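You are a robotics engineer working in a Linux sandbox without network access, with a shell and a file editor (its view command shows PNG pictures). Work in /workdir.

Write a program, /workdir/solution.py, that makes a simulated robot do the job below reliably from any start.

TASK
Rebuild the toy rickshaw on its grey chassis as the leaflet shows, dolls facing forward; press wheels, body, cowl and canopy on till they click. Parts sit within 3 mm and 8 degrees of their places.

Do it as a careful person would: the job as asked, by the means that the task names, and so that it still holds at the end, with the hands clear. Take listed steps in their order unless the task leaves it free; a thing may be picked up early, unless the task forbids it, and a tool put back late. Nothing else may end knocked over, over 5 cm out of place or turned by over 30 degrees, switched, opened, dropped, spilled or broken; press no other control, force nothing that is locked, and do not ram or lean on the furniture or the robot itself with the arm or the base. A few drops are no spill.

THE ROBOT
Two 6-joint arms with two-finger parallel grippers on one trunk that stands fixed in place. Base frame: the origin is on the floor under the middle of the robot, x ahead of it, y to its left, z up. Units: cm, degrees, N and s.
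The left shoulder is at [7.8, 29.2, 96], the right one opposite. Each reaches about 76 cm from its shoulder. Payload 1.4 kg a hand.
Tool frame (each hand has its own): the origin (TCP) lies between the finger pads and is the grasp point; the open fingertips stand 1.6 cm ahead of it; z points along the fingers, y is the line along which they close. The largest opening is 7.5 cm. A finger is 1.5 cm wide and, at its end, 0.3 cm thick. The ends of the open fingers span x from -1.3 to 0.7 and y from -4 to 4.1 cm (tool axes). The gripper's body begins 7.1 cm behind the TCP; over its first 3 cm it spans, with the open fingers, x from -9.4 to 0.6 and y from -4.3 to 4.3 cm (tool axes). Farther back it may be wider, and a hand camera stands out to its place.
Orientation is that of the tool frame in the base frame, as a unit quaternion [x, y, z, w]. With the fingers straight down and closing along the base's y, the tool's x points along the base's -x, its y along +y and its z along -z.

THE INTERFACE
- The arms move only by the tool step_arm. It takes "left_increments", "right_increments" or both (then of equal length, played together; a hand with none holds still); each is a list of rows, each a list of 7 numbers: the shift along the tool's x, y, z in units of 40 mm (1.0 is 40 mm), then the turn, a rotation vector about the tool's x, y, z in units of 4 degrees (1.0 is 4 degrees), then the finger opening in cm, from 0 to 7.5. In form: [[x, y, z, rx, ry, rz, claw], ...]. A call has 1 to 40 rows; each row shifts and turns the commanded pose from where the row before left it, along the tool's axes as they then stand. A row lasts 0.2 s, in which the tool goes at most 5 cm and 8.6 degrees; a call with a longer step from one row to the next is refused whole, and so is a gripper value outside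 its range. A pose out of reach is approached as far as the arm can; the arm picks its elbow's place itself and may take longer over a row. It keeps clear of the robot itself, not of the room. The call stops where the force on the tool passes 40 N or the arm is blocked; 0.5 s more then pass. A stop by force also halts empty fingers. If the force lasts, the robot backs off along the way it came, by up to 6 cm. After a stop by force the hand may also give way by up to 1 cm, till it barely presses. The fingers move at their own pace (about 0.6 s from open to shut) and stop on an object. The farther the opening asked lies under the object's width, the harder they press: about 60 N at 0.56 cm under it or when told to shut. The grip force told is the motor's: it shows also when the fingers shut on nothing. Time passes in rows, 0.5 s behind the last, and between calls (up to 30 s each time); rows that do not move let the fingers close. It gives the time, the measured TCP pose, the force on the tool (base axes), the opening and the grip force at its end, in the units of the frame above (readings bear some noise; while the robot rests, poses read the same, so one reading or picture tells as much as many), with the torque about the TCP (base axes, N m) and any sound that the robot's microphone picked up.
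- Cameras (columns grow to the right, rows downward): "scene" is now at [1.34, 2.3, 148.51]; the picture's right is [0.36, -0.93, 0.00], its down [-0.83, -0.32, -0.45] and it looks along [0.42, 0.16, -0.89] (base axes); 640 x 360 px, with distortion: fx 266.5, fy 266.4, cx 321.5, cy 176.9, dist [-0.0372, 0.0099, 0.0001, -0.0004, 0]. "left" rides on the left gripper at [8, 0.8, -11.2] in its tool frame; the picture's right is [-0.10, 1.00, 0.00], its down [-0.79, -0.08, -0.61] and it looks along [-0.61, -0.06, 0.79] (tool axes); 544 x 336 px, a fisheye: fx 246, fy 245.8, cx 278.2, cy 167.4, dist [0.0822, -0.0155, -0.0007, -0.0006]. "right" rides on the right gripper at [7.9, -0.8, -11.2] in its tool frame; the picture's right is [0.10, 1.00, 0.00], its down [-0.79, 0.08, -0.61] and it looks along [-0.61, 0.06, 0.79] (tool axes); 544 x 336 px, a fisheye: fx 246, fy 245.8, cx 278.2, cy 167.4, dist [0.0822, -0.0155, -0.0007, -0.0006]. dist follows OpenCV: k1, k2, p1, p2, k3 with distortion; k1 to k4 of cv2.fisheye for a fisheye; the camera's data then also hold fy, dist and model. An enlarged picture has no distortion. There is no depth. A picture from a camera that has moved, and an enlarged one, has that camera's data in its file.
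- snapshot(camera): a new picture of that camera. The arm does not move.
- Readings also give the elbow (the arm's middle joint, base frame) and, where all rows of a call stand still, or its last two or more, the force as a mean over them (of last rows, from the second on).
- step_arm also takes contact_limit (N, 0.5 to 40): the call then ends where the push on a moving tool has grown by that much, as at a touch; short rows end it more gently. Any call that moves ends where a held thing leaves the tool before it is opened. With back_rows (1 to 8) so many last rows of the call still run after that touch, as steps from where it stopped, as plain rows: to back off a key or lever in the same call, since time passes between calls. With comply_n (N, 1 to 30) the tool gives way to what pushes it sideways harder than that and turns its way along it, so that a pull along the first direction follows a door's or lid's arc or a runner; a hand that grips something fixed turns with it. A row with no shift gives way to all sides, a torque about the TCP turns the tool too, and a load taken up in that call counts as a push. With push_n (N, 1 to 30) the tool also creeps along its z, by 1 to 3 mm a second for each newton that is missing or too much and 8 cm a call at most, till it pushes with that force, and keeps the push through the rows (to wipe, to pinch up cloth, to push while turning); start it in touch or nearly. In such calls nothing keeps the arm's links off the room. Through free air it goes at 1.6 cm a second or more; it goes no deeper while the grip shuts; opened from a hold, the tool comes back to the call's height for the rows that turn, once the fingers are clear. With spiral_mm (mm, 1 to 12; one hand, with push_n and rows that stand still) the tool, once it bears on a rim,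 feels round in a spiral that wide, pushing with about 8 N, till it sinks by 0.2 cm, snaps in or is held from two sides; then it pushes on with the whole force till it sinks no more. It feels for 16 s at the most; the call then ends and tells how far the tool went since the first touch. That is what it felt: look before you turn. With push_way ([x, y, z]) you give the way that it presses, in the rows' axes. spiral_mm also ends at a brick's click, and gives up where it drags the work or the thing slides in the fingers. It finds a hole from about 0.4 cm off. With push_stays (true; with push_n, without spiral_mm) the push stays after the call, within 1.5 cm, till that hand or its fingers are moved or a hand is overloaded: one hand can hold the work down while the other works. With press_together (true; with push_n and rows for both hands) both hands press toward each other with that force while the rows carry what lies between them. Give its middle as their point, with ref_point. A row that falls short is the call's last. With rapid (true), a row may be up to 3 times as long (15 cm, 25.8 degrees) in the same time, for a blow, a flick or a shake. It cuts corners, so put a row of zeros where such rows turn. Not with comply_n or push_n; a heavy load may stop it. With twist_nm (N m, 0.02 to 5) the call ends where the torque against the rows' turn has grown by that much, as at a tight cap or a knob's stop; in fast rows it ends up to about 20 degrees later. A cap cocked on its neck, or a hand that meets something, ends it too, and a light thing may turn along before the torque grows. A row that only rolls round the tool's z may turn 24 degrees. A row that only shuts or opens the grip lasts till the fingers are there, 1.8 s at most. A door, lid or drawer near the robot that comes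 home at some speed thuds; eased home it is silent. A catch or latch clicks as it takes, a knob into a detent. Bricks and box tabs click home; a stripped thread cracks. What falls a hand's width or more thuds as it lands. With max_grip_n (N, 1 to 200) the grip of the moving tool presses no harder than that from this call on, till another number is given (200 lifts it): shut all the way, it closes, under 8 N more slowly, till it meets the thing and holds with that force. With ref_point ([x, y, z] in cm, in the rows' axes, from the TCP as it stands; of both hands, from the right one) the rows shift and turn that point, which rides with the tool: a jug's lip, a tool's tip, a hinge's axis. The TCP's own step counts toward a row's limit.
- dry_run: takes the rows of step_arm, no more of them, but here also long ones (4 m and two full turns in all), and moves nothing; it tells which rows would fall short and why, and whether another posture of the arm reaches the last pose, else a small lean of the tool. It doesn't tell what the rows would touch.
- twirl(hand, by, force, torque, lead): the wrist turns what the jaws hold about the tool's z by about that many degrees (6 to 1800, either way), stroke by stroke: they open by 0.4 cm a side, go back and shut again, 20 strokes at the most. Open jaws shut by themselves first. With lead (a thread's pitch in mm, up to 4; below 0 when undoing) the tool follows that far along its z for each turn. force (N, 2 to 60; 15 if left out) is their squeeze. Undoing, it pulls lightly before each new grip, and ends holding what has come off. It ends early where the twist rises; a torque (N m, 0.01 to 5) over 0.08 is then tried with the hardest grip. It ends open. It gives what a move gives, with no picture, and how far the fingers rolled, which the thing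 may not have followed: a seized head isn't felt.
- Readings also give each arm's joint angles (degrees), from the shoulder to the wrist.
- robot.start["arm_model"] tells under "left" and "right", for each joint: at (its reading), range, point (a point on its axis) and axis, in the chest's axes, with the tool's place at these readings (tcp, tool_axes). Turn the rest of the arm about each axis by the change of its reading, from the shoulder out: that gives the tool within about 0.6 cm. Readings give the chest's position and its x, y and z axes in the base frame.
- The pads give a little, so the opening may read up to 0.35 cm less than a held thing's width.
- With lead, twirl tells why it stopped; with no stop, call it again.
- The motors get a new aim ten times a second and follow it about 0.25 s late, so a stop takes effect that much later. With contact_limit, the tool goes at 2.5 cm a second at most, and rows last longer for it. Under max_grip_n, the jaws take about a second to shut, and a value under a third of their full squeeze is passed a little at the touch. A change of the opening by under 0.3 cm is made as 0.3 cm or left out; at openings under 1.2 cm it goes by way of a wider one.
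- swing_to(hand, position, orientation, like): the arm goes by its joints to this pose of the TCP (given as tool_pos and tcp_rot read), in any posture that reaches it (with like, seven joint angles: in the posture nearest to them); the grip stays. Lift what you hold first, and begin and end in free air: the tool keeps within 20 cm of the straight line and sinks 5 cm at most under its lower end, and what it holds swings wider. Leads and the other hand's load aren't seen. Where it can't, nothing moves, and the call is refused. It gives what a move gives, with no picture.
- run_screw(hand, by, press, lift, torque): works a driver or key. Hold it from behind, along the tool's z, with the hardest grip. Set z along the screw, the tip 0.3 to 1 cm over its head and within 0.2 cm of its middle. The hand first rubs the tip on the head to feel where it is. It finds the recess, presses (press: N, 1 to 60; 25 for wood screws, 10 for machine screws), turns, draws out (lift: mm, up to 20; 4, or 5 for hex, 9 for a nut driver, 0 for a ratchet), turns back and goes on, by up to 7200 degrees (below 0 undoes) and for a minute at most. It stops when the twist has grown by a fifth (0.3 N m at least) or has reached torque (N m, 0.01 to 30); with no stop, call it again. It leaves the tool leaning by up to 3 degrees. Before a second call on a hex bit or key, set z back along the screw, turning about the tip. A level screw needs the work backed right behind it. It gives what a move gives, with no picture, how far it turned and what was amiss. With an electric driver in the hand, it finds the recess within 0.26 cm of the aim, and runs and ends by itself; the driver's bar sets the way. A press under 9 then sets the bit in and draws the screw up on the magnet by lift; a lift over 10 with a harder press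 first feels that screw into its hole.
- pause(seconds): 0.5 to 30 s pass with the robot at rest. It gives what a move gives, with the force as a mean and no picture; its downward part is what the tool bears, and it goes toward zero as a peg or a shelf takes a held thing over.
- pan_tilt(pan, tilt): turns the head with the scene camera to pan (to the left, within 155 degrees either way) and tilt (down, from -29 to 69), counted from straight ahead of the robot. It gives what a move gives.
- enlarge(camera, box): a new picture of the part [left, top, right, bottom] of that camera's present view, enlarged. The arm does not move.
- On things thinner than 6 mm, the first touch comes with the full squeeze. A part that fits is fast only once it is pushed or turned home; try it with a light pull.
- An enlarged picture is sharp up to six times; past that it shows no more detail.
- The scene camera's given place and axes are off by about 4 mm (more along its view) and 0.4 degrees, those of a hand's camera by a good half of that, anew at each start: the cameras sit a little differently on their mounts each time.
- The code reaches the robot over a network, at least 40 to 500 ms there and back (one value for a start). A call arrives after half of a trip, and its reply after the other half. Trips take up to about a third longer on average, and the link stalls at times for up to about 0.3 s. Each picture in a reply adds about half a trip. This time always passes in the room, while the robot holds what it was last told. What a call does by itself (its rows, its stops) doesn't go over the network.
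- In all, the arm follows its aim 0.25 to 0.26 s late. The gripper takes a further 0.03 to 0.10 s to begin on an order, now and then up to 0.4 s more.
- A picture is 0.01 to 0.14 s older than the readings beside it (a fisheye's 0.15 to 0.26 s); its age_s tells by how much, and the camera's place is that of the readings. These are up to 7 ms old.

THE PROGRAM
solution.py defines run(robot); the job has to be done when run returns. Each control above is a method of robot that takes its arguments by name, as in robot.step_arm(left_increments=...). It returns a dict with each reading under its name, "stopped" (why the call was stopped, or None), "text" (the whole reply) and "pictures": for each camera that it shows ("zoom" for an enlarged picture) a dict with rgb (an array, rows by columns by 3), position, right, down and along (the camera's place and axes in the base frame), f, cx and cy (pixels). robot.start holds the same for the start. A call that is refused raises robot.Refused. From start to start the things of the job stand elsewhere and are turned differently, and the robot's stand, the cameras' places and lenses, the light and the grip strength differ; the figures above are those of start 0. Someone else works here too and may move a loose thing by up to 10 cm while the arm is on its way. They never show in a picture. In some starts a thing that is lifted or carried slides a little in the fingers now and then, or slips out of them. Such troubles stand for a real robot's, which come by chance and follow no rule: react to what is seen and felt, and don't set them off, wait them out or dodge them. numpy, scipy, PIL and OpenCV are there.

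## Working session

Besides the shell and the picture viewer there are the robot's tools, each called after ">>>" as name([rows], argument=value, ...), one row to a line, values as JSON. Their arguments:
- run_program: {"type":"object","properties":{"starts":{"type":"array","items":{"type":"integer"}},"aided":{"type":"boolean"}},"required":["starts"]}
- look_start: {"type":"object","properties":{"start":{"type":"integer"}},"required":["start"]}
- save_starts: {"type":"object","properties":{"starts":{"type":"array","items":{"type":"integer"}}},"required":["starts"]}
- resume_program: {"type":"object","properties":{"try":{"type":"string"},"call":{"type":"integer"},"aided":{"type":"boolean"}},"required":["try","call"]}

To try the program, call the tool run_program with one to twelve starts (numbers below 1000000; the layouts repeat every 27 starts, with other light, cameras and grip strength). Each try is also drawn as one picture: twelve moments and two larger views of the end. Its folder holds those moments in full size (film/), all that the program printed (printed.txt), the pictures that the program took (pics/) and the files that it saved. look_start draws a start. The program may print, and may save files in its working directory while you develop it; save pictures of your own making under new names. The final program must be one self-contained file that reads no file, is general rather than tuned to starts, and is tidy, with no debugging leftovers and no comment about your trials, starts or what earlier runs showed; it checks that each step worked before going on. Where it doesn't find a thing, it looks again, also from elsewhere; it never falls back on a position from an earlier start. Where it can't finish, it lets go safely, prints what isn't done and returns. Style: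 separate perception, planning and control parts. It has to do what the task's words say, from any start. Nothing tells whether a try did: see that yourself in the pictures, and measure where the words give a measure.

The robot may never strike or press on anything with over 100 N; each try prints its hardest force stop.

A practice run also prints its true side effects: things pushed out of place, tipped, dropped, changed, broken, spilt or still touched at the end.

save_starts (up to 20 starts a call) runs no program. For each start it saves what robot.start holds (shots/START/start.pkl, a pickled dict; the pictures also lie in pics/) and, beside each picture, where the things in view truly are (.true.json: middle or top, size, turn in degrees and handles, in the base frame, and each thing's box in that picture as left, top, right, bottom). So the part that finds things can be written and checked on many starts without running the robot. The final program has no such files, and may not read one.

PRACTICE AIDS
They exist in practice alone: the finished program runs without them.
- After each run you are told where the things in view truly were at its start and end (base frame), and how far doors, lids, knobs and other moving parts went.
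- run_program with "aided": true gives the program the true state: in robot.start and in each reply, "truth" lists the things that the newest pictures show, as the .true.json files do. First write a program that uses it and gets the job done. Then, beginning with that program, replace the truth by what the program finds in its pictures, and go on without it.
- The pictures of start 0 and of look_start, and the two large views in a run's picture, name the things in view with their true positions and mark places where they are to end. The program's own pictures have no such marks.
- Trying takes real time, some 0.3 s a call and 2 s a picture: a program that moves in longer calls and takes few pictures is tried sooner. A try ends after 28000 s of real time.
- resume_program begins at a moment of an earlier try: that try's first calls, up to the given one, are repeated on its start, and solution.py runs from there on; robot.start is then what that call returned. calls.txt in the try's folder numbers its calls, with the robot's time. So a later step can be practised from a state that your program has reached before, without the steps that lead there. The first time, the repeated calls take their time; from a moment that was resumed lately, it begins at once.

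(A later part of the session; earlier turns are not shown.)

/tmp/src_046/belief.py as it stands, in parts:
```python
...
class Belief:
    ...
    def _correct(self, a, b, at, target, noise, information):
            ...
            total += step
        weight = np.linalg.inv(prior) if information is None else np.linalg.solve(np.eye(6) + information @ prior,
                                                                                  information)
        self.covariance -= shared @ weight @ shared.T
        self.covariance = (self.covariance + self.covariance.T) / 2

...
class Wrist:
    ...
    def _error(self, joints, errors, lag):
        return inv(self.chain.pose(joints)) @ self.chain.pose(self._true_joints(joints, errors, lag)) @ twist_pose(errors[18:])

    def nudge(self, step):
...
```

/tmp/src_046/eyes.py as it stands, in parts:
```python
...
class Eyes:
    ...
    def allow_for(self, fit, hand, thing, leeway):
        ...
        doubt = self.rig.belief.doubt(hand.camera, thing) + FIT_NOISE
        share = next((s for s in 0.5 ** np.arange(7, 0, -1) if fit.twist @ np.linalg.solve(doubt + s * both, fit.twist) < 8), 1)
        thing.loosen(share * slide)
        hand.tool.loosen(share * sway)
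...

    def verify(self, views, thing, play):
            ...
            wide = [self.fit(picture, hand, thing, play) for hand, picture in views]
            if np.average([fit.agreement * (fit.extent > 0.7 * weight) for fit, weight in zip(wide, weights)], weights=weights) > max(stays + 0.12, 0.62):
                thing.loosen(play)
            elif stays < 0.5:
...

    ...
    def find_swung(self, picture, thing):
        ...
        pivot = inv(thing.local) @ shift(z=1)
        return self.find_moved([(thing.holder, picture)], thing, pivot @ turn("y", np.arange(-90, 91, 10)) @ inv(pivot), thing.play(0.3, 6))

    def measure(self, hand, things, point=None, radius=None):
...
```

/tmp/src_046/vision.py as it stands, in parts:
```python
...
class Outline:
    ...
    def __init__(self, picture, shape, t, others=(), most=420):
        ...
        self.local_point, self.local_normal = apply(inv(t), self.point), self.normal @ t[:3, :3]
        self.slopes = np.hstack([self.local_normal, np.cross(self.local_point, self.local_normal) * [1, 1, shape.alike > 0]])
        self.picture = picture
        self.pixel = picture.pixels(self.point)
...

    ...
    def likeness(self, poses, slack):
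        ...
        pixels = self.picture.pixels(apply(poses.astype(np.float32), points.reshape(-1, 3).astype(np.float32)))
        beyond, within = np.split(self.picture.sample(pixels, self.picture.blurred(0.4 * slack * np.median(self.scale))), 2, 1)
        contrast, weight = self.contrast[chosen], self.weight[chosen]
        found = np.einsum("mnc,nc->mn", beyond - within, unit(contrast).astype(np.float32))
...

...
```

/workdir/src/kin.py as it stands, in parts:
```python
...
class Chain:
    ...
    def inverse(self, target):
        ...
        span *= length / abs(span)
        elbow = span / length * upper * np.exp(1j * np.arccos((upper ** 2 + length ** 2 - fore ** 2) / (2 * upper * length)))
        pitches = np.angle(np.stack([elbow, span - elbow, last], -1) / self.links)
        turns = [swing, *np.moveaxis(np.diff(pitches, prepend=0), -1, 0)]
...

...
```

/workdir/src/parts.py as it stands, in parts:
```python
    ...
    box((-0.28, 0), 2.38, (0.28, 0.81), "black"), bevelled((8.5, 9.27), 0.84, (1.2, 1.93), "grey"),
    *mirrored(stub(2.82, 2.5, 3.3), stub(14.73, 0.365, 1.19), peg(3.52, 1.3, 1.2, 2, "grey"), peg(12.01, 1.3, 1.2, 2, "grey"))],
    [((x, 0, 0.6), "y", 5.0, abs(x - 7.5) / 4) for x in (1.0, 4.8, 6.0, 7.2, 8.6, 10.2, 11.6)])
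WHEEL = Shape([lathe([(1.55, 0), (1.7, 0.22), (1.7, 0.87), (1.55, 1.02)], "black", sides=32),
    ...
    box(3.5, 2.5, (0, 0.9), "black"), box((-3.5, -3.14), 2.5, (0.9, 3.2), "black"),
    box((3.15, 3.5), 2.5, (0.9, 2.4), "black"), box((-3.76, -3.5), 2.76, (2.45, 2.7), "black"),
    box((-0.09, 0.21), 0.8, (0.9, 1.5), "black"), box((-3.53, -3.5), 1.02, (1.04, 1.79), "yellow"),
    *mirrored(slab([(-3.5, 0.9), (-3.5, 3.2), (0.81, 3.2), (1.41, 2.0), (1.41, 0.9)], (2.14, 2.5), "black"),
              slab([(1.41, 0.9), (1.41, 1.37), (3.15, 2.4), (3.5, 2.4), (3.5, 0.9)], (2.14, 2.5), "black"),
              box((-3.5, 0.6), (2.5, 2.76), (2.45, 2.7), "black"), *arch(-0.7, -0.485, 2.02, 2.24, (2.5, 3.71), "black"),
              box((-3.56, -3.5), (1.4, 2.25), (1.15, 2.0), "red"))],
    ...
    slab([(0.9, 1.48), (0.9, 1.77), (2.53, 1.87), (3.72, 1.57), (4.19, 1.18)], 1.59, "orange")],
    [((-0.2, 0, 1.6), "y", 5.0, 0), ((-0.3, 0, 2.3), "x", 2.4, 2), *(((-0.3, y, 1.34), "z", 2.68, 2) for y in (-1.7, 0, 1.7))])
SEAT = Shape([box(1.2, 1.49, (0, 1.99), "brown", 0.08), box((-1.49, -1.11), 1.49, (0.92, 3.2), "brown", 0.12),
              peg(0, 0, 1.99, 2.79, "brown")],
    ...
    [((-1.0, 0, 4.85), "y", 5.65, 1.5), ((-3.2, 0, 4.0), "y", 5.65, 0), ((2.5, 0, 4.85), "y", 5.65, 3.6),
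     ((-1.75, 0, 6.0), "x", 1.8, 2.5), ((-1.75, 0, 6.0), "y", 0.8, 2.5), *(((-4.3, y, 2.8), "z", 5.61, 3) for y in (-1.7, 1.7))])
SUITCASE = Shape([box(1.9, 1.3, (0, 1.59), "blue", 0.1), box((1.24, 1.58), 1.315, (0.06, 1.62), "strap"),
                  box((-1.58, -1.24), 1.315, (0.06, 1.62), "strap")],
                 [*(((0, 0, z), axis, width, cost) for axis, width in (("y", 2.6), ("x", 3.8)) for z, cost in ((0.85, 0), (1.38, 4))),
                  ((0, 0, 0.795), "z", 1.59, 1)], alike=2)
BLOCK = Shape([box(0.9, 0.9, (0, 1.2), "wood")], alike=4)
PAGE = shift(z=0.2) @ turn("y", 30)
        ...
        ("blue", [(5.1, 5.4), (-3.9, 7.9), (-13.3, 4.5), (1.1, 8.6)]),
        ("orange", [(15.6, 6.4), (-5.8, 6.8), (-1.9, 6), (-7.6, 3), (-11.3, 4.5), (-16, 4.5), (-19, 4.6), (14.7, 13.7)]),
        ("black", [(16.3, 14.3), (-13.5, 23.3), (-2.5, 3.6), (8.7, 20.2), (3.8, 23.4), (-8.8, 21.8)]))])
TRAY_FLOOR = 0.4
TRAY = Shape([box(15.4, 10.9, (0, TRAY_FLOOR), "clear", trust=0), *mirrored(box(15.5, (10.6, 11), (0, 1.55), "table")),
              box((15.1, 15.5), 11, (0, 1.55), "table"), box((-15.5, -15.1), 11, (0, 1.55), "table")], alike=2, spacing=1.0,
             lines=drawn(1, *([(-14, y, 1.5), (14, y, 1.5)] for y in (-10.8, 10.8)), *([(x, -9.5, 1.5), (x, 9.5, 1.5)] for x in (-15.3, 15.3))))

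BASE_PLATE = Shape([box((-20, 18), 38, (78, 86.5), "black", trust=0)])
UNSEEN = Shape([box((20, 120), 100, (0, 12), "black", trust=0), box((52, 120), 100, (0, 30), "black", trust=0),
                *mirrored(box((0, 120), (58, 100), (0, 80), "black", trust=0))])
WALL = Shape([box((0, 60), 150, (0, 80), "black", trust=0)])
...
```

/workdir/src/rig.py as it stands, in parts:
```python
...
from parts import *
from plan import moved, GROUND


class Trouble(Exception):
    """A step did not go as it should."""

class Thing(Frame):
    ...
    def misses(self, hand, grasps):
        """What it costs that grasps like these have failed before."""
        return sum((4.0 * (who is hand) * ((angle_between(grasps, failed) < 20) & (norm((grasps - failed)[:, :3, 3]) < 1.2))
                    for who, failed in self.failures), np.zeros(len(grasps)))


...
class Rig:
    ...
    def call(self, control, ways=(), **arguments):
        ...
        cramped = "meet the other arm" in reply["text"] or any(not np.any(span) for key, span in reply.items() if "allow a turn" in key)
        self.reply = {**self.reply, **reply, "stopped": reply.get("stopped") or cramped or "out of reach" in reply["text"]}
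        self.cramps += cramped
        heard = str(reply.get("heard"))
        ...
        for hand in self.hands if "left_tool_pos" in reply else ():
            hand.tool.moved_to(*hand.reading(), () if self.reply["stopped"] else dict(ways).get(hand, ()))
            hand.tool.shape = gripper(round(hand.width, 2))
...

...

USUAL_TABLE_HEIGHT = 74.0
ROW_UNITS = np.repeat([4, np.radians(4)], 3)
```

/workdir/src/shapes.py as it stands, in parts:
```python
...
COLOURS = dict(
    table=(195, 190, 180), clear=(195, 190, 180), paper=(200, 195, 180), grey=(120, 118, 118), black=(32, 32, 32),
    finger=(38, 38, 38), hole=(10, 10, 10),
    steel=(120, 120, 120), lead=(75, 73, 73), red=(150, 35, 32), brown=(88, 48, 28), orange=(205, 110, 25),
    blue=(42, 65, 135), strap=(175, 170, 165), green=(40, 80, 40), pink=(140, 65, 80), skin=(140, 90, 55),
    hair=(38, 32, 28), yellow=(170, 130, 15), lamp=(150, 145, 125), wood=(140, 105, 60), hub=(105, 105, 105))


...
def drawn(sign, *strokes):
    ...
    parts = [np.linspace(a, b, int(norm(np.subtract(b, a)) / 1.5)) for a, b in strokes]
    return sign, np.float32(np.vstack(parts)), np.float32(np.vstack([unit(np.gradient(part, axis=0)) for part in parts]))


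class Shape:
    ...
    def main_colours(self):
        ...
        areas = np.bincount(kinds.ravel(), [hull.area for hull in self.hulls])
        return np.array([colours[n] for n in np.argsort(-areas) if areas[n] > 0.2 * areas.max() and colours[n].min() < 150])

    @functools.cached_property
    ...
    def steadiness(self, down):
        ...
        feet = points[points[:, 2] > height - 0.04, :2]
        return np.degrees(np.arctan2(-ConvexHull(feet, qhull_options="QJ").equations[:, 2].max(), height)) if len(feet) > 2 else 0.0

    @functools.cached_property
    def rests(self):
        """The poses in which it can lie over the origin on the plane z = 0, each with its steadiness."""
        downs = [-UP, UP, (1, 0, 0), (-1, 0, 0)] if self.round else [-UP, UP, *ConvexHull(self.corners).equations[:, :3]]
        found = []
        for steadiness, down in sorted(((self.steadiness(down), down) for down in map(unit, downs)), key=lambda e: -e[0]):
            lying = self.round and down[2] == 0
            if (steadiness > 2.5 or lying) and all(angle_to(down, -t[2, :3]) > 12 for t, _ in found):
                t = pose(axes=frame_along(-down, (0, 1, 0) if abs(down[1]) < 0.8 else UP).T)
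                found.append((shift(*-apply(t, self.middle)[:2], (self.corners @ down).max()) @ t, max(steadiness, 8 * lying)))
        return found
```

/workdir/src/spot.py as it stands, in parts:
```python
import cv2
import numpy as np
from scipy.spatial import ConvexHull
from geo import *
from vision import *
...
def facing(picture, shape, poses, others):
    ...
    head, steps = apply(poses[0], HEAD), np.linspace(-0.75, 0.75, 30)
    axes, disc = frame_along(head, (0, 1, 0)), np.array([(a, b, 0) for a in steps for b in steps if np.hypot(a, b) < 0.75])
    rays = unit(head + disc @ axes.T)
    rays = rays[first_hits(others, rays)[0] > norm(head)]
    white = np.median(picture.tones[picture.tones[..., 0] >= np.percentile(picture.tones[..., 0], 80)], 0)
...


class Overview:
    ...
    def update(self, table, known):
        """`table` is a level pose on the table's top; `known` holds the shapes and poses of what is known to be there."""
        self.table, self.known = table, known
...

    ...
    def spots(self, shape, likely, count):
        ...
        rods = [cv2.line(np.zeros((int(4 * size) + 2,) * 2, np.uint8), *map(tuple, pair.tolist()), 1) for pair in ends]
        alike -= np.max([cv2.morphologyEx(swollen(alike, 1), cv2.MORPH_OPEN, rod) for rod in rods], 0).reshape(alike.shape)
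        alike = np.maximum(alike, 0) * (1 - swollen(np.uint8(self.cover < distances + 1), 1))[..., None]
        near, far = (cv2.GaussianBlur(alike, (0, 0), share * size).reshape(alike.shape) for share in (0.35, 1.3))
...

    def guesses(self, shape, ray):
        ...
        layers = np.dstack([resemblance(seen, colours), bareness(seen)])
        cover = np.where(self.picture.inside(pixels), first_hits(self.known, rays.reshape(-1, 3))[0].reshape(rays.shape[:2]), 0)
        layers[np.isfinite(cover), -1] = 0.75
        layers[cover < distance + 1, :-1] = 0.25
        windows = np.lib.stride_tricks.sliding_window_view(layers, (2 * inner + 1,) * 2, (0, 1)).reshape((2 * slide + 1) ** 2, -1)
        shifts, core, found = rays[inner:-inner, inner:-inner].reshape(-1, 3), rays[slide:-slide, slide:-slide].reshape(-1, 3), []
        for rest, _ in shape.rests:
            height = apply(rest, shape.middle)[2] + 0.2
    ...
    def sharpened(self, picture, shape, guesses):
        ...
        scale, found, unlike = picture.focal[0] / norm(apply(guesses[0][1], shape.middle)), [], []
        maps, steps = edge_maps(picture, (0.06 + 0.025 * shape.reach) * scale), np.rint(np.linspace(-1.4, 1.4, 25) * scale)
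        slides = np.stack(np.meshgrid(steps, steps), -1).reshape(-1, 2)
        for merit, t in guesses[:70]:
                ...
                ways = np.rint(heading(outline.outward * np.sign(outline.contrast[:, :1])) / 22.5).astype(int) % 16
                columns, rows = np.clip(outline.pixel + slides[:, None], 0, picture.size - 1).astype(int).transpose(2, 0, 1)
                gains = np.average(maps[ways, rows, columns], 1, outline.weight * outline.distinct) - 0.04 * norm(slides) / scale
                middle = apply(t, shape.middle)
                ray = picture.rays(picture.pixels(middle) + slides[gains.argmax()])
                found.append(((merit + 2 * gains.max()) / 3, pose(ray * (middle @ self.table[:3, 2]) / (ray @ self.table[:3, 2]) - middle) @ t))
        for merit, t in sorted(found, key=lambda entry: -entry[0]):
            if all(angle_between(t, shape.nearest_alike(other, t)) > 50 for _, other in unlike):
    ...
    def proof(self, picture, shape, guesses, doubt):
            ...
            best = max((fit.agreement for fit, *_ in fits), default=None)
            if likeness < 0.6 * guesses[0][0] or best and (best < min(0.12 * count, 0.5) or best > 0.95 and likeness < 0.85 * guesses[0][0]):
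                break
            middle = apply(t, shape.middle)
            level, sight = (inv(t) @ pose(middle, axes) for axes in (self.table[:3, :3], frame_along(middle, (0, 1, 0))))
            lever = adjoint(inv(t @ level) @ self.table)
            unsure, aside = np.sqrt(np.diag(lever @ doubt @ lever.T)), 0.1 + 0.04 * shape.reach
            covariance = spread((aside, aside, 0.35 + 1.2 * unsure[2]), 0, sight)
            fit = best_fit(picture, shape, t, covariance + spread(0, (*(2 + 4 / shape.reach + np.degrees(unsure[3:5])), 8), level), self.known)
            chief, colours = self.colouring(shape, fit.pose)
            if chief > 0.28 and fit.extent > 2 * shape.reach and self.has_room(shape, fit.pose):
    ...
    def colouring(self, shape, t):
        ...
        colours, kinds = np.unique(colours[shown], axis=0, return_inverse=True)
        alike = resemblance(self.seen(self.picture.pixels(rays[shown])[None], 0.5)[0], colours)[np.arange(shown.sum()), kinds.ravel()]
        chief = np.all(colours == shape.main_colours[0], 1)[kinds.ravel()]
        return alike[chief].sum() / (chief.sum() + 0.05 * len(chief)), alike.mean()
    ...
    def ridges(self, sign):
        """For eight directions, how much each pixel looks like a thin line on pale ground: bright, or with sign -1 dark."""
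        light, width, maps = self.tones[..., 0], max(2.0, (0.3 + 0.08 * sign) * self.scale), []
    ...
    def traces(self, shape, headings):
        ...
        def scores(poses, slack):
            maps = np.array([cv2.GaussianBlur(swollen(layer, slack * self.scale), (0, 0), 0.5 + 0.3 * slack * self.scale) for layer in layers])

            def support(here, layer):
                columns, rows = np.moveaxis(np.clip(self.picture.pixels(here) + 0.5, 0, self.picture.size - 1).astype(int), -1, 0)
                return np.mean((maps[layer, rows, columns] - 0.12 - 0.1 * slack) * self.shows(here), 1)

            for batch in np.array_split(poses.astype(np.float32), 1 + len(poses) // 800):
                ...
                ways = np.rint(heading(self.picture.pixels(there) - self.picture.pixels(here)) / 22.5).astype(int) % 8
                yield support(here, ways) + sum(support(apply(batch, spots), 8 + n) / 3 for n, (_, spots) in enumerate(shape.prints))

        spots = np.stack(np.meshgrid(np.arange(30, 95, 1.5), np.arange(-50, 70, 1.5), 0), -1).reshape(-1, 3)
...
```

```bash
cd /workdir; cp -r src /tmp/src_047; cat /tmp/sub.py; python - <<'E'
exec(open('/tmp/sub.py').read())
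sub('src/kin.py',("""        elbow = span / length * upper * np.exp(1j * np.arccos((upper ** 2 + length ** 2 - fore ** 2) / (2 * upper * length)))
""","""        lift = np.arccos((upper ** 2 + length ** 2 - fore ** 2) / (2 * upper * length))
        elbow = span / length * upper * np.exp(1j * lift)
"""))
sub('src/shapes.py',
("""    return sign, np.float32(np.vstack(parts)), np.float32(np.vstack([unit(np.gradient(part, axis=0)) for part in parts]))
""","""    tangents = [unit(np.gradient(part, axis=0)) for part in parts]
    return sign, np.float32(np.vstack(parts)), np.float32(np.vstack(tangents))
"""),
("""        return np.array([colours[n] for n in np.argsort(-areas) if areas[n] > 0.2 * areas.max() and colours[n].min() < 150])
""","""        chief = (areas > 0.2 * areas.max()) & (colours.min(1) < 150)
        return np.array([colours[n] for n in np.argsort(-areas) if chief[n]])
"""),
("""        return np.degrees(np.arctan2(-ConvexHull(feet, qhull_options="QJ").equations[:, 2].max(), height)) if len(feet) > 2 else 0.0
""","""        if len(feet) < 3:
            return 0.0
        return np.degrees(np.arctan2(-ConvexHull(feet, qhull_options="QJ").equations[:, 2].max(), height))
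"""),
("""        downs = [-UP, UP, (1, 0, 0), (-1, 0, 0)] if self.round else [-UP, UP, *ConvexHull(self.corners).equations[:, :3]]
        found = []
        for steadiness, down in sorted(((self.steadiness(down), down) for down in map(unit, downs)), key=lambda e: -e[0]):
""","""        sides = [(1, 0, 0), (-1, 0, 0)] if self.round else ConvexHull(self.corners).equations[:, :3]
        rated, found = [(self.steadiness(down), down) for down in map(unit, [-UP, UP, *sides])], []
        for steadiness, down in sorted(rated, key=lambda entry: -entry[0]):
"""),
("""                found.append((shift(*-apply(t, self.middle)[:2], (self.corners @ down).max()) @ t, max(steadiness, 8 * lying)))
""","""                rest = shift(*-apply(t, self.middle)[:2], (self.corners @ down).max()) @ t
                found.append((rest, max(steadiness, 8 * lying)))
"""),
("""    table=(195, 190, 180), clear=(195, 190, 180), paper=(200, 195, 180), grey=(120, 118, 118), black=(32, 32, 32),
    finger=(38, 38, 38), hole=(10, 10, 10),
    steel=(120, 120, 120), lead=(75, 73, 73), red=(150, 35, 32), brown=(88, 48, 28), orange=(205, 110, 25),
    blue=(42, 65, 135), strap=(175, 170, 165), green=(40, 80, 40), pink=(140, 65, 80), skin=(140, 90, 55),
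    hair=(38, 32, 28), yellow=(170, 130, 15), lamp=(150, 145, 125), wood=(140, 105, 60), hub=(105, 105, 105))
""","""    table=(195, 190, 180), clear=(195, 190, 180), paper=(200, 195, 180), grey=(120, 118, 118), black=(32, 32, 32),
    finger=(38, 38, 38), hole=(10, 10, 10), steel=(120, 120, 120), lead=(75, 73, 73), red=(150, 35, 32),
    brown=(88, 48, 28), orange=(205, 110, 25), blue=(42, 65, 135), strap=(175, 170, 165), green=(40, 80, 40),
    pink=(140, 65, 80), skin=(140, 90, 55), hair=(38, 32, 28), yellow=(170, 130, 15), lamp=(150, 145, 125),
    wood=(140, 105, 60), hub=(105, 105, 105))
"""))
sub('src/parts.py',
("""              *arch""","""              *arch""") if False else ("""    *mirrored(stub(2.82, 2.5, 3.3), stub(14.73, 0.365, 1.19), peg(3.52, 1.3, 1.2, 2, "grey"), peg(12.01, 1.3, 1.2, 2, "grey"))],
""","""    *mirrored(stub(2.82, 2.5, 3.3), stub(14.73, 0.365, 1.19), *(peg(x, 1.3, 1.2, 2, "grey") for x in (3.52, 12.01)))],
"""),
("""(2.45, 2.7), "black"), *arch(""","""(2.45, 2.7), "black"),
              *arch("""),
("""((-0.3, 0, 2.3), "x", 2.4, 2), *(((-0.3, y""","""((-0.3, 0, 2.3), "x", 2.4, 2),
     *(((-0.3, y"""),
("""((-1.75, 0, 6.0), "y", 0.8, 2.5), *(((-4.3""","""((-1.75, 0, 6.0), "y", 0.8, 2.5),
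     *(((-4.3"""),
("""                 [*(((0, 0, z), axis, width, cost) for axis, width in (("y", 2.6), ("x", 3.8)) for z, cost in ((0.85, 0), (1.38, 4))),
""","""                 [*(((0, 0, z), axis, width, cost) for axis, width in (("y", 2.6), ("x", 3.8))
                    for z, cost in ((0.85, 0), (1.38, 4))),
"""),
("""(-7.6, 3), (-11.3, 4.5), (-16, 4.5), (-19, 4.6), (14.7, 13.7)]),""","""(-7.6, 3), (-11.3, 4.5), (-16, 4.5), (-19, 4.6),
                    (14.7, 13.7)]),"""))
between('src/parts.py','TRAY = Shape','BASE_PLATE','''TRAY = Shape([
    box(15.4, 10.9, (0, TRAY_FLOOR), "clear", trust=0), *mirrored(box(15.5, (10.6, 11), (0, 1.55), "table")),
    box((15.1, 15.5), 11, (0, 1.55), "table"), box((-15.5, -15.1), 11, (0, 1.55), "table")],
    alike=2, spacing=1.0, lines=drawn(1, *([(-14, y, 1.5), (14, y, 1.5)] for y in (-10.8, 10.8)),
                                      *([(x, -9.5, 1.5), (x, 9.5, 1.5)] for x in (-15.3, 15.3))))

''')
sub('src/vision.py',
("""        self.slopes = np.hstack([self.local_normal, np.cross(self.local_point, self.local_normal) * [1, 1, shape.alike > 0]])
""","""        levers = np.cross(self.local_point, self.local_normal) * [1, 1, shape.alike > 0]
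        self.slopes = np.hstack([self.local_normal, levers])
"""),
("""        beyond, within = np.split(self.picture.sample(pixels, self.picture.blurred(0.4 * slack * np.median(self.scale))), 2, 1)
""","""        image = self.picture.blurred(0.4 * slack * np.median(self.scale))
        beyond, within = np.split(self.picture.sample(pixels, image), 2, 1)
"""))
sub('src/spot.py',
("""    axes, disc = frame_along(head, (0, 1, 0)), np.array([(a, b, 0) for a in steps for b in steps if np.hypot(a, b) < 0.75])
    rays = unit(head + disc @ axes.T)
""","""    disc = np.array([(a, b, 0) for a in steps for b in steps if np.hypot(a, b) < 0.75])
    rays = unit(head + disc @ frame_along(head, (0, 1, 0)).T)
"""),
('''"""`table` is a level pose on the table's top; `known` holds the shapes and poses of what is known to be there."""''',
 '''"""`table` is a level pose on the table's top; `known` holds the shapes and poses of what is known there."""'''),
("""        alike -= np.max([cv2.morphologyEx(swollen(alike, 1), cv2.MORPH_OPEN, rod) for rod in rods], 0).reshape(alike.shape)
""","""        too_long = np.max([cv2.morphologyEx(swollen(alike, 1), cv2.MORPH_OPEN, rod) for rod in rods], 0)
        alike -= too_long.reshape(alike.shape)
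"""),
("""        cover = np.where(self.picture.inside(pixels), first_hits(self.known, rays.reshape(-1, 3))[0].reshape(rays.shape[:2]), 0)
""","""        cover = first_hits(self.known, rays.reshape(-1, 3))[0].reshape(rays.shape[:2])
        cover[~self.picture.inside(pixels)] = 0
"""),
("""        windows = np.lib.stride_tricks.sliding_window_view(layers, (2 * inner + 1,) * 2, (0, 1)).reshape((2 * slide + 1) ** 2, -1)
        shifts, core, found = rays[inner:-inner, inner:-inner].reshape(-1, 3), rays[slide:-slide, slide:-slide].reshape(-1, 3), []
""","""        windows = sliding_window_view(layers, (2 * inner + 1,) * 2, (0, 1)).reshape((2 * slide + 1) ** 2, -1)
        shifts, core = (rays[rim:-rim, rim:-rim].reshape(-1, 3) for rim in (inner, slide))
        found = []
"""),
("import numpy as np\n","import numpy as np\nfrom numpy.lib.stride_tricks import sliding_window_view\n"),
("""        maps, steps = edge_maps(picture, (0.06 + 0.025 * shape.reach) * scale), np.rint(np.linspace(-1.4, 1.4, 25) * scale)
""","""        maps = edge_maps(picture, (0.06 + 0.025 * shape.reach) * scale)
        steps = np.rint(np.linspace(-1.4, 1.4, 25) * scale)
"""),
("""                columns, rows = np.clip(outline.pixel + slides[:, None], 0, picture.size - 1).astype(int).transpose(2, 0, 1)
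                gains = np.average(maps[ways, rows, columns], 1, outline.weight * outline.distinct) - 0.04 * norm(slides) / scale
""","""                pixels = np.clip(outline.pixel + slides[:, None], 0, picture.size - 1).astype(int)
                gains = np.average(maps[ways, pixels[..., 1], pixels[..., 0]], 1, outline.weight * outline.distinct)
                gains -= 0.04 * norm(slides) / scale
"""),
("""                found.append(((merit + 2 * gains.max()) / 3, pose(ray * (middle @ self.table[:3, 2]) / (ray @ self.table[:3, 2]) - middle) @ t))
""","""                slide = ray * (middle @ self.table[:3, 2]) / (ray @ self.table[:3, 2]) - middle
                found.append(((merit + 2 * gains.max()) / 3, pose(slide) @ t))
"""),
("""            if likeness < 0.6 * guesses[0][0] or best and (best < min(0.12 * count, 0.5) or best > 0.95 and likeness < 0.85 * guesses[0][0]):
""","""            settled = best and (best < min(0.12 * count, 0.5) or best > 0.95 and likeness < 0.85 * guesses[0][0])
            if settled or likeness < 0.6 * guesses[0][0]:
"""),
("""            level, sight = (inv(t) @ pose(middle, axes) for axes in (self.table[:3, :3], frame_along(middle, (0, 1, 0))))
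""","""            level = inv(t) @ pose(middle, self.table[:3, :3])
            sight = inv(t) @ pose(middle, frame_along(middle, (0, 1, 0)))
"""),
("""            fit = best_fit(picture, shape, t, covariance + spread(0, (*(2 + 4 / shape.reach + np.degrees(unsure[3:5])), 8), level), self.known)
""","""            covariance += spread(0, (*(2 + 4 / shape.reach + np.degrees(unsure[3:5])), 8), level)
            fit = best_fit(picture, shape, t, covariance, self.known)
"""),
("""        alike = resemblance(self.seen(self.picture.pixels(rays[shown])[None], 0.5)[0], colours)[np.arange(shown.sum()), kinds.ravel()]
""","""        seen = self.seen(self.picture.pixels(rays[shown])[None], 0.5)[0]
        alike = resemblance(seen, colours)[np.arange(shown.sum()), kinds.ravel()]
"""),
('''"""For eight directions, how much each pixel looks like a thin line on pale ground: bright, or with sign -1 dark."""''',
 '''"""For eight directions, how much each pixel looks like a thin bright (1) or dark (-1) line on pale ground."""'''),
("""            maps = np.array([cv2.GaussianBlur(swollen(layer, slack * self.scale), (0, 0), 0.5 + 0.3 * slack * self.scale) for layer in layers])
""","""            reach = slack * self.scale
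            maps = np.array([cv2.GaussianBlur(swollen(layer, reach), (0, 0), 0.5 + 0.3 * reach) for layer in layers])
"""),
("""                columns, rows = np.moveaxis(np.clip(self.picture.pixels(here) + 0.5, 0, self.picture.size - 1).astype(int), -1, 0)
                return np.mean((maps[layer, rows, columns] - 0.12 - 0.1 * slack) * self.shows(here), 1)
""","""                pixels = np.clip(self.picture.pixels(here) + 0.5, 0, self.picture.size - 1).astype(int)
                return np.mean((maps[layer, pixels[..., 1], pixels[..., 0]] - 0.12 - 0.1 * slack) * self.shows(here), 1)
"""),
("""                yield support(here, ways) + sum(support(apply(batch, spots), 8 + n) / 3 for n, (_, spots) in enumerate(shape.prints))
""","""                printed = sum(support(apply(batch, spots), 8 + n) / 3 for n, (_, spots) in enumerate(shape.prints))
                yield support(here, ways) + printed
"""),
("""        lines = shift(y=points[:, 1].mean()) @ pose(np.outer(np.arange(12, 60, 0.25), (1, 0, 0)))[:, None] @ turn("z", np.arange(-15, 15, 0.5))
""","""        lines = shift(y=points[:, 1].mean()) @ pose(np.outer(np.arange(12, 60, 0.25), (1, 0, 0)))
        lines = lines[:, None] @ turn("z", np.arange(-15, 15, 0.5))
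"""),
("""        on, off = (apply(self.table @ lines, np.outer(np.arange(-36, 37, 1.5), (0, 1, 0)) + [x, 0, 0]) for x in (0.45, -0.45))
""","""        if not len(lines):
            return None
        along = np.outer(np.arange(-36, 37, 1.5), (0, 1, 0))
        on, off = (apply(self.table @ lines, along + [x, 0, 0]) for x in (0.45, -0.45))
"""),
("""for side in (on, off))) if len(lines) else shown
""","""for side in (on, off)))
"""),
("0.85 * shares.max(initial=0))","0.85 * shares.max())"))
sub('src/belief.py',
("""        return inv(self.chain.pose(joints)) @ self.chain.pose(self._true_joints(joints, errors, lag)) @ twist_pose(errors[18:])
""","""        true = self.chain.pose(self._true_joints(joints, errors, lag))
        return inv(self.chain.pose(joints)) @ true @ twist_pose(errors[18:])
"""),
("""        weight = np.linalg.inv(prior) if information is None else np.linalg.solve(np.eye(6) + information @ prior,
                                                                                  information)
""","""        weight = (np.linalg.inv(prior) if information is None
                  else np.linalg.solve(np.eye(6) + information @ prior, information))
"""))
sub('src/rig.py',
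("""        return sum((4.0 * (who is hand) * ((angle_between(grasps, failed) < 20) & (norm((grasps - failed)[:, :3, 3]) < 1.2))
                    for who, failed in self.failures), np.zeros(len(grasps)))
""","""        return sum((4.0 * (angle_between(grasps, failed) < 20) * (norm((grasps - failed)[:, :3, 3]) < 1.2)
                    for who, failed in self.failures if who is hand), np.zeros(len(grasps)))
"""),
("""        self.reply = {**self.reply, **reply, "stopped": reply.get("stopped") or cramped or "out of reach" in reply["text"]}
""","""        stopped = reply.get("stopped") or cramped or "out of reach" in reply["text"]
        self.reply = {**self.reply, **reply, "stopped": stopped}
"""),
("""() if self.reply["stopped"] else dict""","""() if stopped else dict"""),
("""

USUAL_TABLE_HEIGHT = 74.0
ROW_UNITS = np.repeat([4, np.radians(4)], 3)
""",""),
("""from plan import moved, GROUND
""","""from plan import moved, GROUND

USUAL_TABLE_HEIGHT = 74.0  # only a first guess; the table is measured
ROW_UNITS = np.repeat([4, np.radians(4)], 3)
"""))
sub('src/eyes.py',
("""        share = next((s for s in 0.5 ** np.arange(7, 0, -1) if fit.twist @ np.linalg.solve(doubt + s * both, fit.twist) < 8), 1)
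""","""        shares = 0.5 ** np.arange(7, 0, -1)
        share = next((s for s in shares if fit.twist @ np.linalg.solve(doubt + s * both, fit.twist) < 8), 1)
"""),
("""            if np.average([fit.agreement * (fit.extent > 0.7 * weight) for fit, weight in zip(wide, weights)], weights=weights) > max(stays + 0.12, 0.62):
""","""            agreements = [fit.agreement * (fit.extent > 0.7 * weight) for fit, weight in zip(wide, weights)]
            if np.average(agreements, weights=weights) > max(stays + 0.12, 0.62):
"""),
("""        return self.find_moved([(thing.holder, picture)], thing, pivot @ turn("y", np.arange(-90, 91, 10)) @ inv(pivot), thing.play(0.3, 6))
""","""        swings = pivot @ turn("y", np.arange(-90, 91, 10)) @ inv(pivot)
        return self.find_moved([(thing.holder, picture)], thing, swings, thing.play(0.3, 6))
"""))
E
python exp/wrap.py w src/geo.py src/kin.py src/shapes.py src/parts.py src/vision.py src/spot.py src/belief.py src/rig.py src/eyes.py | grep -c FAILED; python exp/wrap.py n src/plan.py src/steps.py src/scout.py src/job.py
```

```text
def sub(f,*pairs):
    s=open(f).read()
    for a,b in pairs:
        assert s.count(a)==1,(f,a,s.count(a)); s=s.replace(a,b)
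    open(f,'w').write(s)
def between(f,a,b,new):
    s=open(f).read(); i=s.index(a); j=s.index(b,i) if b else len(s); open(f,'w').write(s[:i]+new+s[j:])
0
#####
src/plan.py
        costs[open_] += np.minimum(penalty(spare, 0.7, 0.02),
                                   3 + penalty(tight, 0.7, -0.03)) + 3 * self.is_blind(tools[open_])
            poses = hand.chain.pose(np.vstack([np.linspace(a, b, 2 + int(
                np.abs(b - a) @ [1, 1, 0.8, 0.5, 0.4, 0.3] / 3))[1:] for a, b in zip(corners, corners[1:])]))
            if np.all(self.heights(poses, width) > cruising) and all(np.all(
                    self.clearances(poses[::stride], width, self.load) >= needs[:, ::stride]) for stride in (6, 1)):
            first, last = (random.choice([self.raised, self.drawn_back])(q, random.uniform(2, 14))
                           for q in (start, end))
PAD_POINTS = [(0.25, 1.34, 5.0), (0.27, 1.22, 2.0), (-0.1, 1.22, 2.5), (0, 1.05, 1.0),
              (-0.12, 0.62, 0.3), (-0.25, 0.17, 0.0)]
        self.places, self.place_costs, self.visits = (np.zeros((0, 4, 4)), np.zeros(0),
                                                      np.zeros((0, len(self.grip_costs))))
        for widen, good_enough in ((None, self.PUT + 3), (self._add_places, self.PASS + 12),
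                                   (self._add_passes, np.inf)):
                reached[takers], before[takers], via[takers] = (passing.min(0)[better],
                                                                givers[passing.argmin(0)[better]], -1)
                    gaps = gripper(round(widths[grasp] + 0.4, 1)).gap(poses[grasp],
                                                                      hand_spheres(poses[open_], widths[open_] + 0.5))
        sides = [(step.hand, inv(middle) @ step.grasp, step.width + SPARE)
                 for step in (self._step(None, s) for s in states)]
        gaps = [Room(hand, alone=True).gaps(frames[batch] @ tool, width, moved(inv(tool), ball))
                for hand, tool, width in (first, second)]
FAILED     """The best pose, after its cost, for the shut fingers to stand just before a point of a thing and push it by a way."""
    axes = (turn("z", random.uniform(0, 360, 9000)) @ turn("y", random.uniform(100, 175, 9000))
            @ turn("z", random.uniform(0, 360, 9000)))
    tools = pose(point + 0.3 * unit(np.cross(along, np.cross(axes[:, :3, 2], along)))
                 - 0.5 * along) @ axes @ shift(*-FINGERTIP)
        costs[open_] += penalty(in_batches(room.gaps, stage[open_], 0.0), 0.8,
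                                0.12) + 0.75 * room.is_blind(tools[open_])
    points, room, on_tray = (np.dstack([GROUND, np.full(rig.ground.shape, rig.level)]), rig.ground,
                             np.zeros(rig.ground.shape, bool))
                beyond = (np.abs(apply(inv(thing.pose), points) - thing.shape.middle)
                          - (thing.shape.high - thing.shape.middle))[..., :2]
    costs = (penalty(room.ravel(), 8, -2) + reach_cost(hand, tools, shift(z=2 * thing.shape.reach) @ tools)
             + apart(tools, hand.tool.pose) / 20)
#####
src/steps.py
class Seat(namedtuple("Seat", "carrier local depths clicks lead fall via flank top",
                      defaults=[False, 0, -1, (), None, None])):
        hindered = min(gap_between(arrived, room.mate), 9 if mate.load is None
                       else mate.load.shape.gap(mate.load.pose, arrived, 9)) < self.rig.berth - 0.5
        self.view(self.rig.other(hand), point, lambda sights: 5 * ((sights @ own) ** 2 + sights[:, 2] ** 2)
                  + 6 * hidden(points, sights, screens), keep_off=np.vstack(
                      arm_spheres(hand, tools, hand.solve(tools)[0], hand.width + SPARE, hand.load_spheres())))
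            hand.move(*(room.route(hand.chain.pose(room.raised(hand.joints, lack)), hand.width, 1.5)
                        or [hand.tool.pose]))
        if (not seen or hand.solve(goal)[1] < 1
                or Room(hand, thing.members).gaps(goal, step.width + TIGHT, table=False) < -0.1):
            return np.vstack([visit_costs(hand, thing.shape, grasps, places) + extra[:, None]
                              for places, extra in choices])
            left = Room(hand, alone=True).crowding(costs(hand, held)[:, 0], places @ held.pose,
                                                   held.width.repeat(len(places)))
            if not (self.edge_in(thing, seat) if edgewise
                    else hand.creep(seat.above(depth + 0.35, aim) @ inv(thing.local), 0.2, 2)):
FAILED         """Lets one side of a part in first and leans it on the vehicle, which gives way, till the other side follows."""
            moves = {hand: hand.steps_to_aim(pose(YIELDING * across - advance * axis) @ hand.aim
                                             @ twist_pose(steering * astray))}
                height, strain = (height + UNREAD_GIVE * push,
                                  pose_twist(inv(holder.tool.read @ slack[holder]) @ holder.aim))
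            home = (rig.clicks > clicks if seat.clicks else height < seat.fall
                    or deep and push > (3 if height < 0.08 else 9))
            if (home or stopped or norm(strain[:3]) > MOST_STRAIN
                    or push > (33 if deep else 12 if height < depth - 0.25 else 6.5)):
        screens = [(other.shape, other.pose)
                   for other in seat.carrier.members if other is not thing] + [(hand.tool.shape, tool)]
        self.watch(hand, np.array([tool, tool @ shift(z=-4)]), thing.middle,
                   apply(thing.pose, thing.shape.skin[::8, :3]), screens)
        free = hand.creep(seat.pose @ start @ shift(z=-1.5),
                          0.2) and self.look_at_seat(hand, thing, seat) and hand.creep(seat.pose @ start, 0.1)
#####
src/scout.py
        return (seen @ self.rig.table.pose,
                [(thing.shape, seen @ thing.pose) for thing in self.rig.scenery
                 if thing not in but and self.vagueness(thing) < 0.6 + thing.shape.reach / 20])
            if (merit + 0.6 * (merit - next_best) < least or not left
                    or any(norm((t - other)[:3, 3]) < 22 for other in taken)):
        fit = not clear and (picture
                             or not self.twins(thing)) and self.recognise(thing, functools.partial(self.is_near, thing))
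            elif (fit.sure or not thing.sure
                  or fit.merit > 0.72 and self.eyes.fit(fit.picture, self.hand, thing).agreement < fit.agreement - 0.1):
FAILED         """Enlarges the places that look most like a thing with all that sits on it; gives the fit that proves it there."""
        shape = functools.reduce(lambda whole, part: whole.joined(part.shape, inv(thing.pose) @ part.pose),
                                 thing.members[1:], thing.shape)
    beyond = min((np.max(np.abs(apply(inv(tray.pose) @ thing.pose, thing.shape.corners)[:, :2]) - TRAY.high[:2], 1)
                  for tray in trays), key=np.min, default=np.ones(1))
    if thing.shape.lines is not None or rig.belief.surprise(rig.table, thing, flat, (30, 30, 0.15 + cm),
                                                            (1 + degrees, 1 + degrees, 90), foot) < 3.5:
            finder = self.look(hand, np.r_[(points.min(0) + points.max(0))[:2] / 2 - (4, 0), rig.level],
                               lambda sights: 12 * (1 + sights[:, 2]))
            if tray.shape is TRAY and any(thing.parent and norm(thing.middle - tray.middle) < 17
                                          for thing in self.lost):
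            nearby = (odds * np.exp(-(norm(ground - point) / 12) ** 2)
                      * np.random.default_rng(0).uniform(size=odds.shape))
                finder = self.look(hand, point,
                                   lambda sights: 12 * (1 + sights[:, 2]) + 8 * hidden(spots, sights, screens))
                any(self.look(hand, thing.middle, lambda sights: 12 * (sights[:, 2] + 0.6) ** 2
                              + 2 * (sights @ lengthwise) ** 2 + 10 * hidden(points, sights, screens),
                              thing.shape.reach + np.array([20, 25, 31])) for hand in self.hands_for(thing.middle))
        return [(thing.shape, thing.pose)
                for thing in self.rig.scenery if isinstance(thing, Thing) and not thing.holder and thing is not but]
        return sum(3 * np.exp(-(norm(point - earlier) / 10) ** 2 - (angle_to(sights, sight) / 22) ** 2)
                   for earlier, sight in self.looks[-8:])
        if not self.worker.view(hand, thing.middle, lambda sights: 6 * (sights[:, 2] + 0.5) ** 2
                                + 10 * hidden(points, sights, screens) + self.staleness(thing.middle, sights)):
        merits, spins, hand, screens = (0, turn("z", np.arange(0, 360, 4)),
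                                        self.hands_for(doll.middle)[0], self.screens(doll))
            if not self.worker.view(hand, head, lambda sights: 12 * (sights[:, 2] + 0.45) ** 2
                                    + 12 * hidden(head[None], sights, screens)
                                    + 3 * count * (sights @ doll.pose[:3, 0]) + self.staleness(head, sights)):
            merits += facing(picture, doll.shape, inv(hand.camera.pose) @ doll.pose @ spins,
                             self.eyes.others(hand, doll))
#####
src/job.py
WHEELS_AT = [shift(x, side * y, 0.7) @ turn("x", -90 * side) for x, y in ((2.82, 2.56), (14.73, 0.42))
             for side in (1, -1)]
BODY_VIA = np.array([shift(0, y, z) @ turn("x", roll)
                     for y, z, roll in ((0.3, 1.5, 0), (0.3, 1.25, 7), (-0.15, 1.25, 7), (-0.3, 0.98, 0))])
            steps += [(f"mount wheel {n + 1}", self.mount_wheel, at)] * all(norm((at - local)[:3, 3]) > 0.1
                                                                            for local in self.pieces.values())
        return (thing in self.pieces if seat.clicks
                else seat.holds(thing, 7 if self.seated.get(thing) and name != "handlebar" else 5.5))
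                seats = places @ shift(-7.5, 0,
                                       1.05) @ local @ turn("z", np.arange(0, 360, 360 / thing.shape.alike))[:, None]
            if picture and (eyes.take_in(picture, hand, chassis) or eyes.find_moved([(hand, picture)], chassis, turn(
                    "x", np.arange(-12, 13, 6)), spread(0.5, 3, pose(chassis.shape.middle)))):
                sums += [eyes.rate(picture, hand, piece.shape, chassis.pose @ local)
                         for piece, local in self.pieces.items()]
            chassis.shape = functools.reduce(lambda whole, other: whole.joined(other.shape, self.pieces[other]),
                                             self.pieces, CHASSIS)
            found = clear and gap > 0.4 and meeting(rig, (holder, holding, holder.width),
                                                    (presser, shift(z=1) @ pressing, presser.width), 45, 4)
                options.append((found[0] + penalty(gap, 1.2, 0.4) + 3 * (local @ spin @ pressing)[0, 1] ** 2,
                                spin, found[1] @ holding))
        hand = worker.fetch(
            thing, lambda hand, grasps: np.min([mounting_costs(hand, thing, grasps, seat) for seat in seats], 0))
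        if self.worker.straighten(thing, self.seat_of(thing.name), BAR_ENDS,
                                  lambda: self.verify(thing, self.views_of(thing, hands), True)):
        screens = [(hand.tool.shape, shift(z=depths[-1]) @ tools[0]),
                   *((part.shape, part.pose) for part in self.chassis.members)]
        if not any(self.eyes.measure(who, self.chassis.members, self.chassis.middle, 10)[0]
                   for who in (self.rig.other(hand), hand)):
        return [(hand, picture)
                for hand, picture in views if self.eyes.take_in(picture, hand, self.chassis) is not False]
FAILED         """Looks from other sides whether parts that went missing at their seats are in them after all, or lean there."""
    costs[fit] = (penalty(gaps, 0.8, 0.25) + 2 * penalty(-norm(axle - UP), -2, -4.5) + 2 * (axle[:, 0] < 0)
                  + 12 * (1 - np.abs(tools[fit, 2, 2])))
    costs = np.where(lean(tools) < 80,
                     costs + (lean(tools) / (45 if not seat.clicks else 25 if seat.top else 12)) ** 2, np.inf)
        later = (seat.pose @ pose(point, grasps.pose[:, :3, :3]) @ shift(*-FINGERTIP)
                 for point in (seat.flank, seat.top + 3 * UP))
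```

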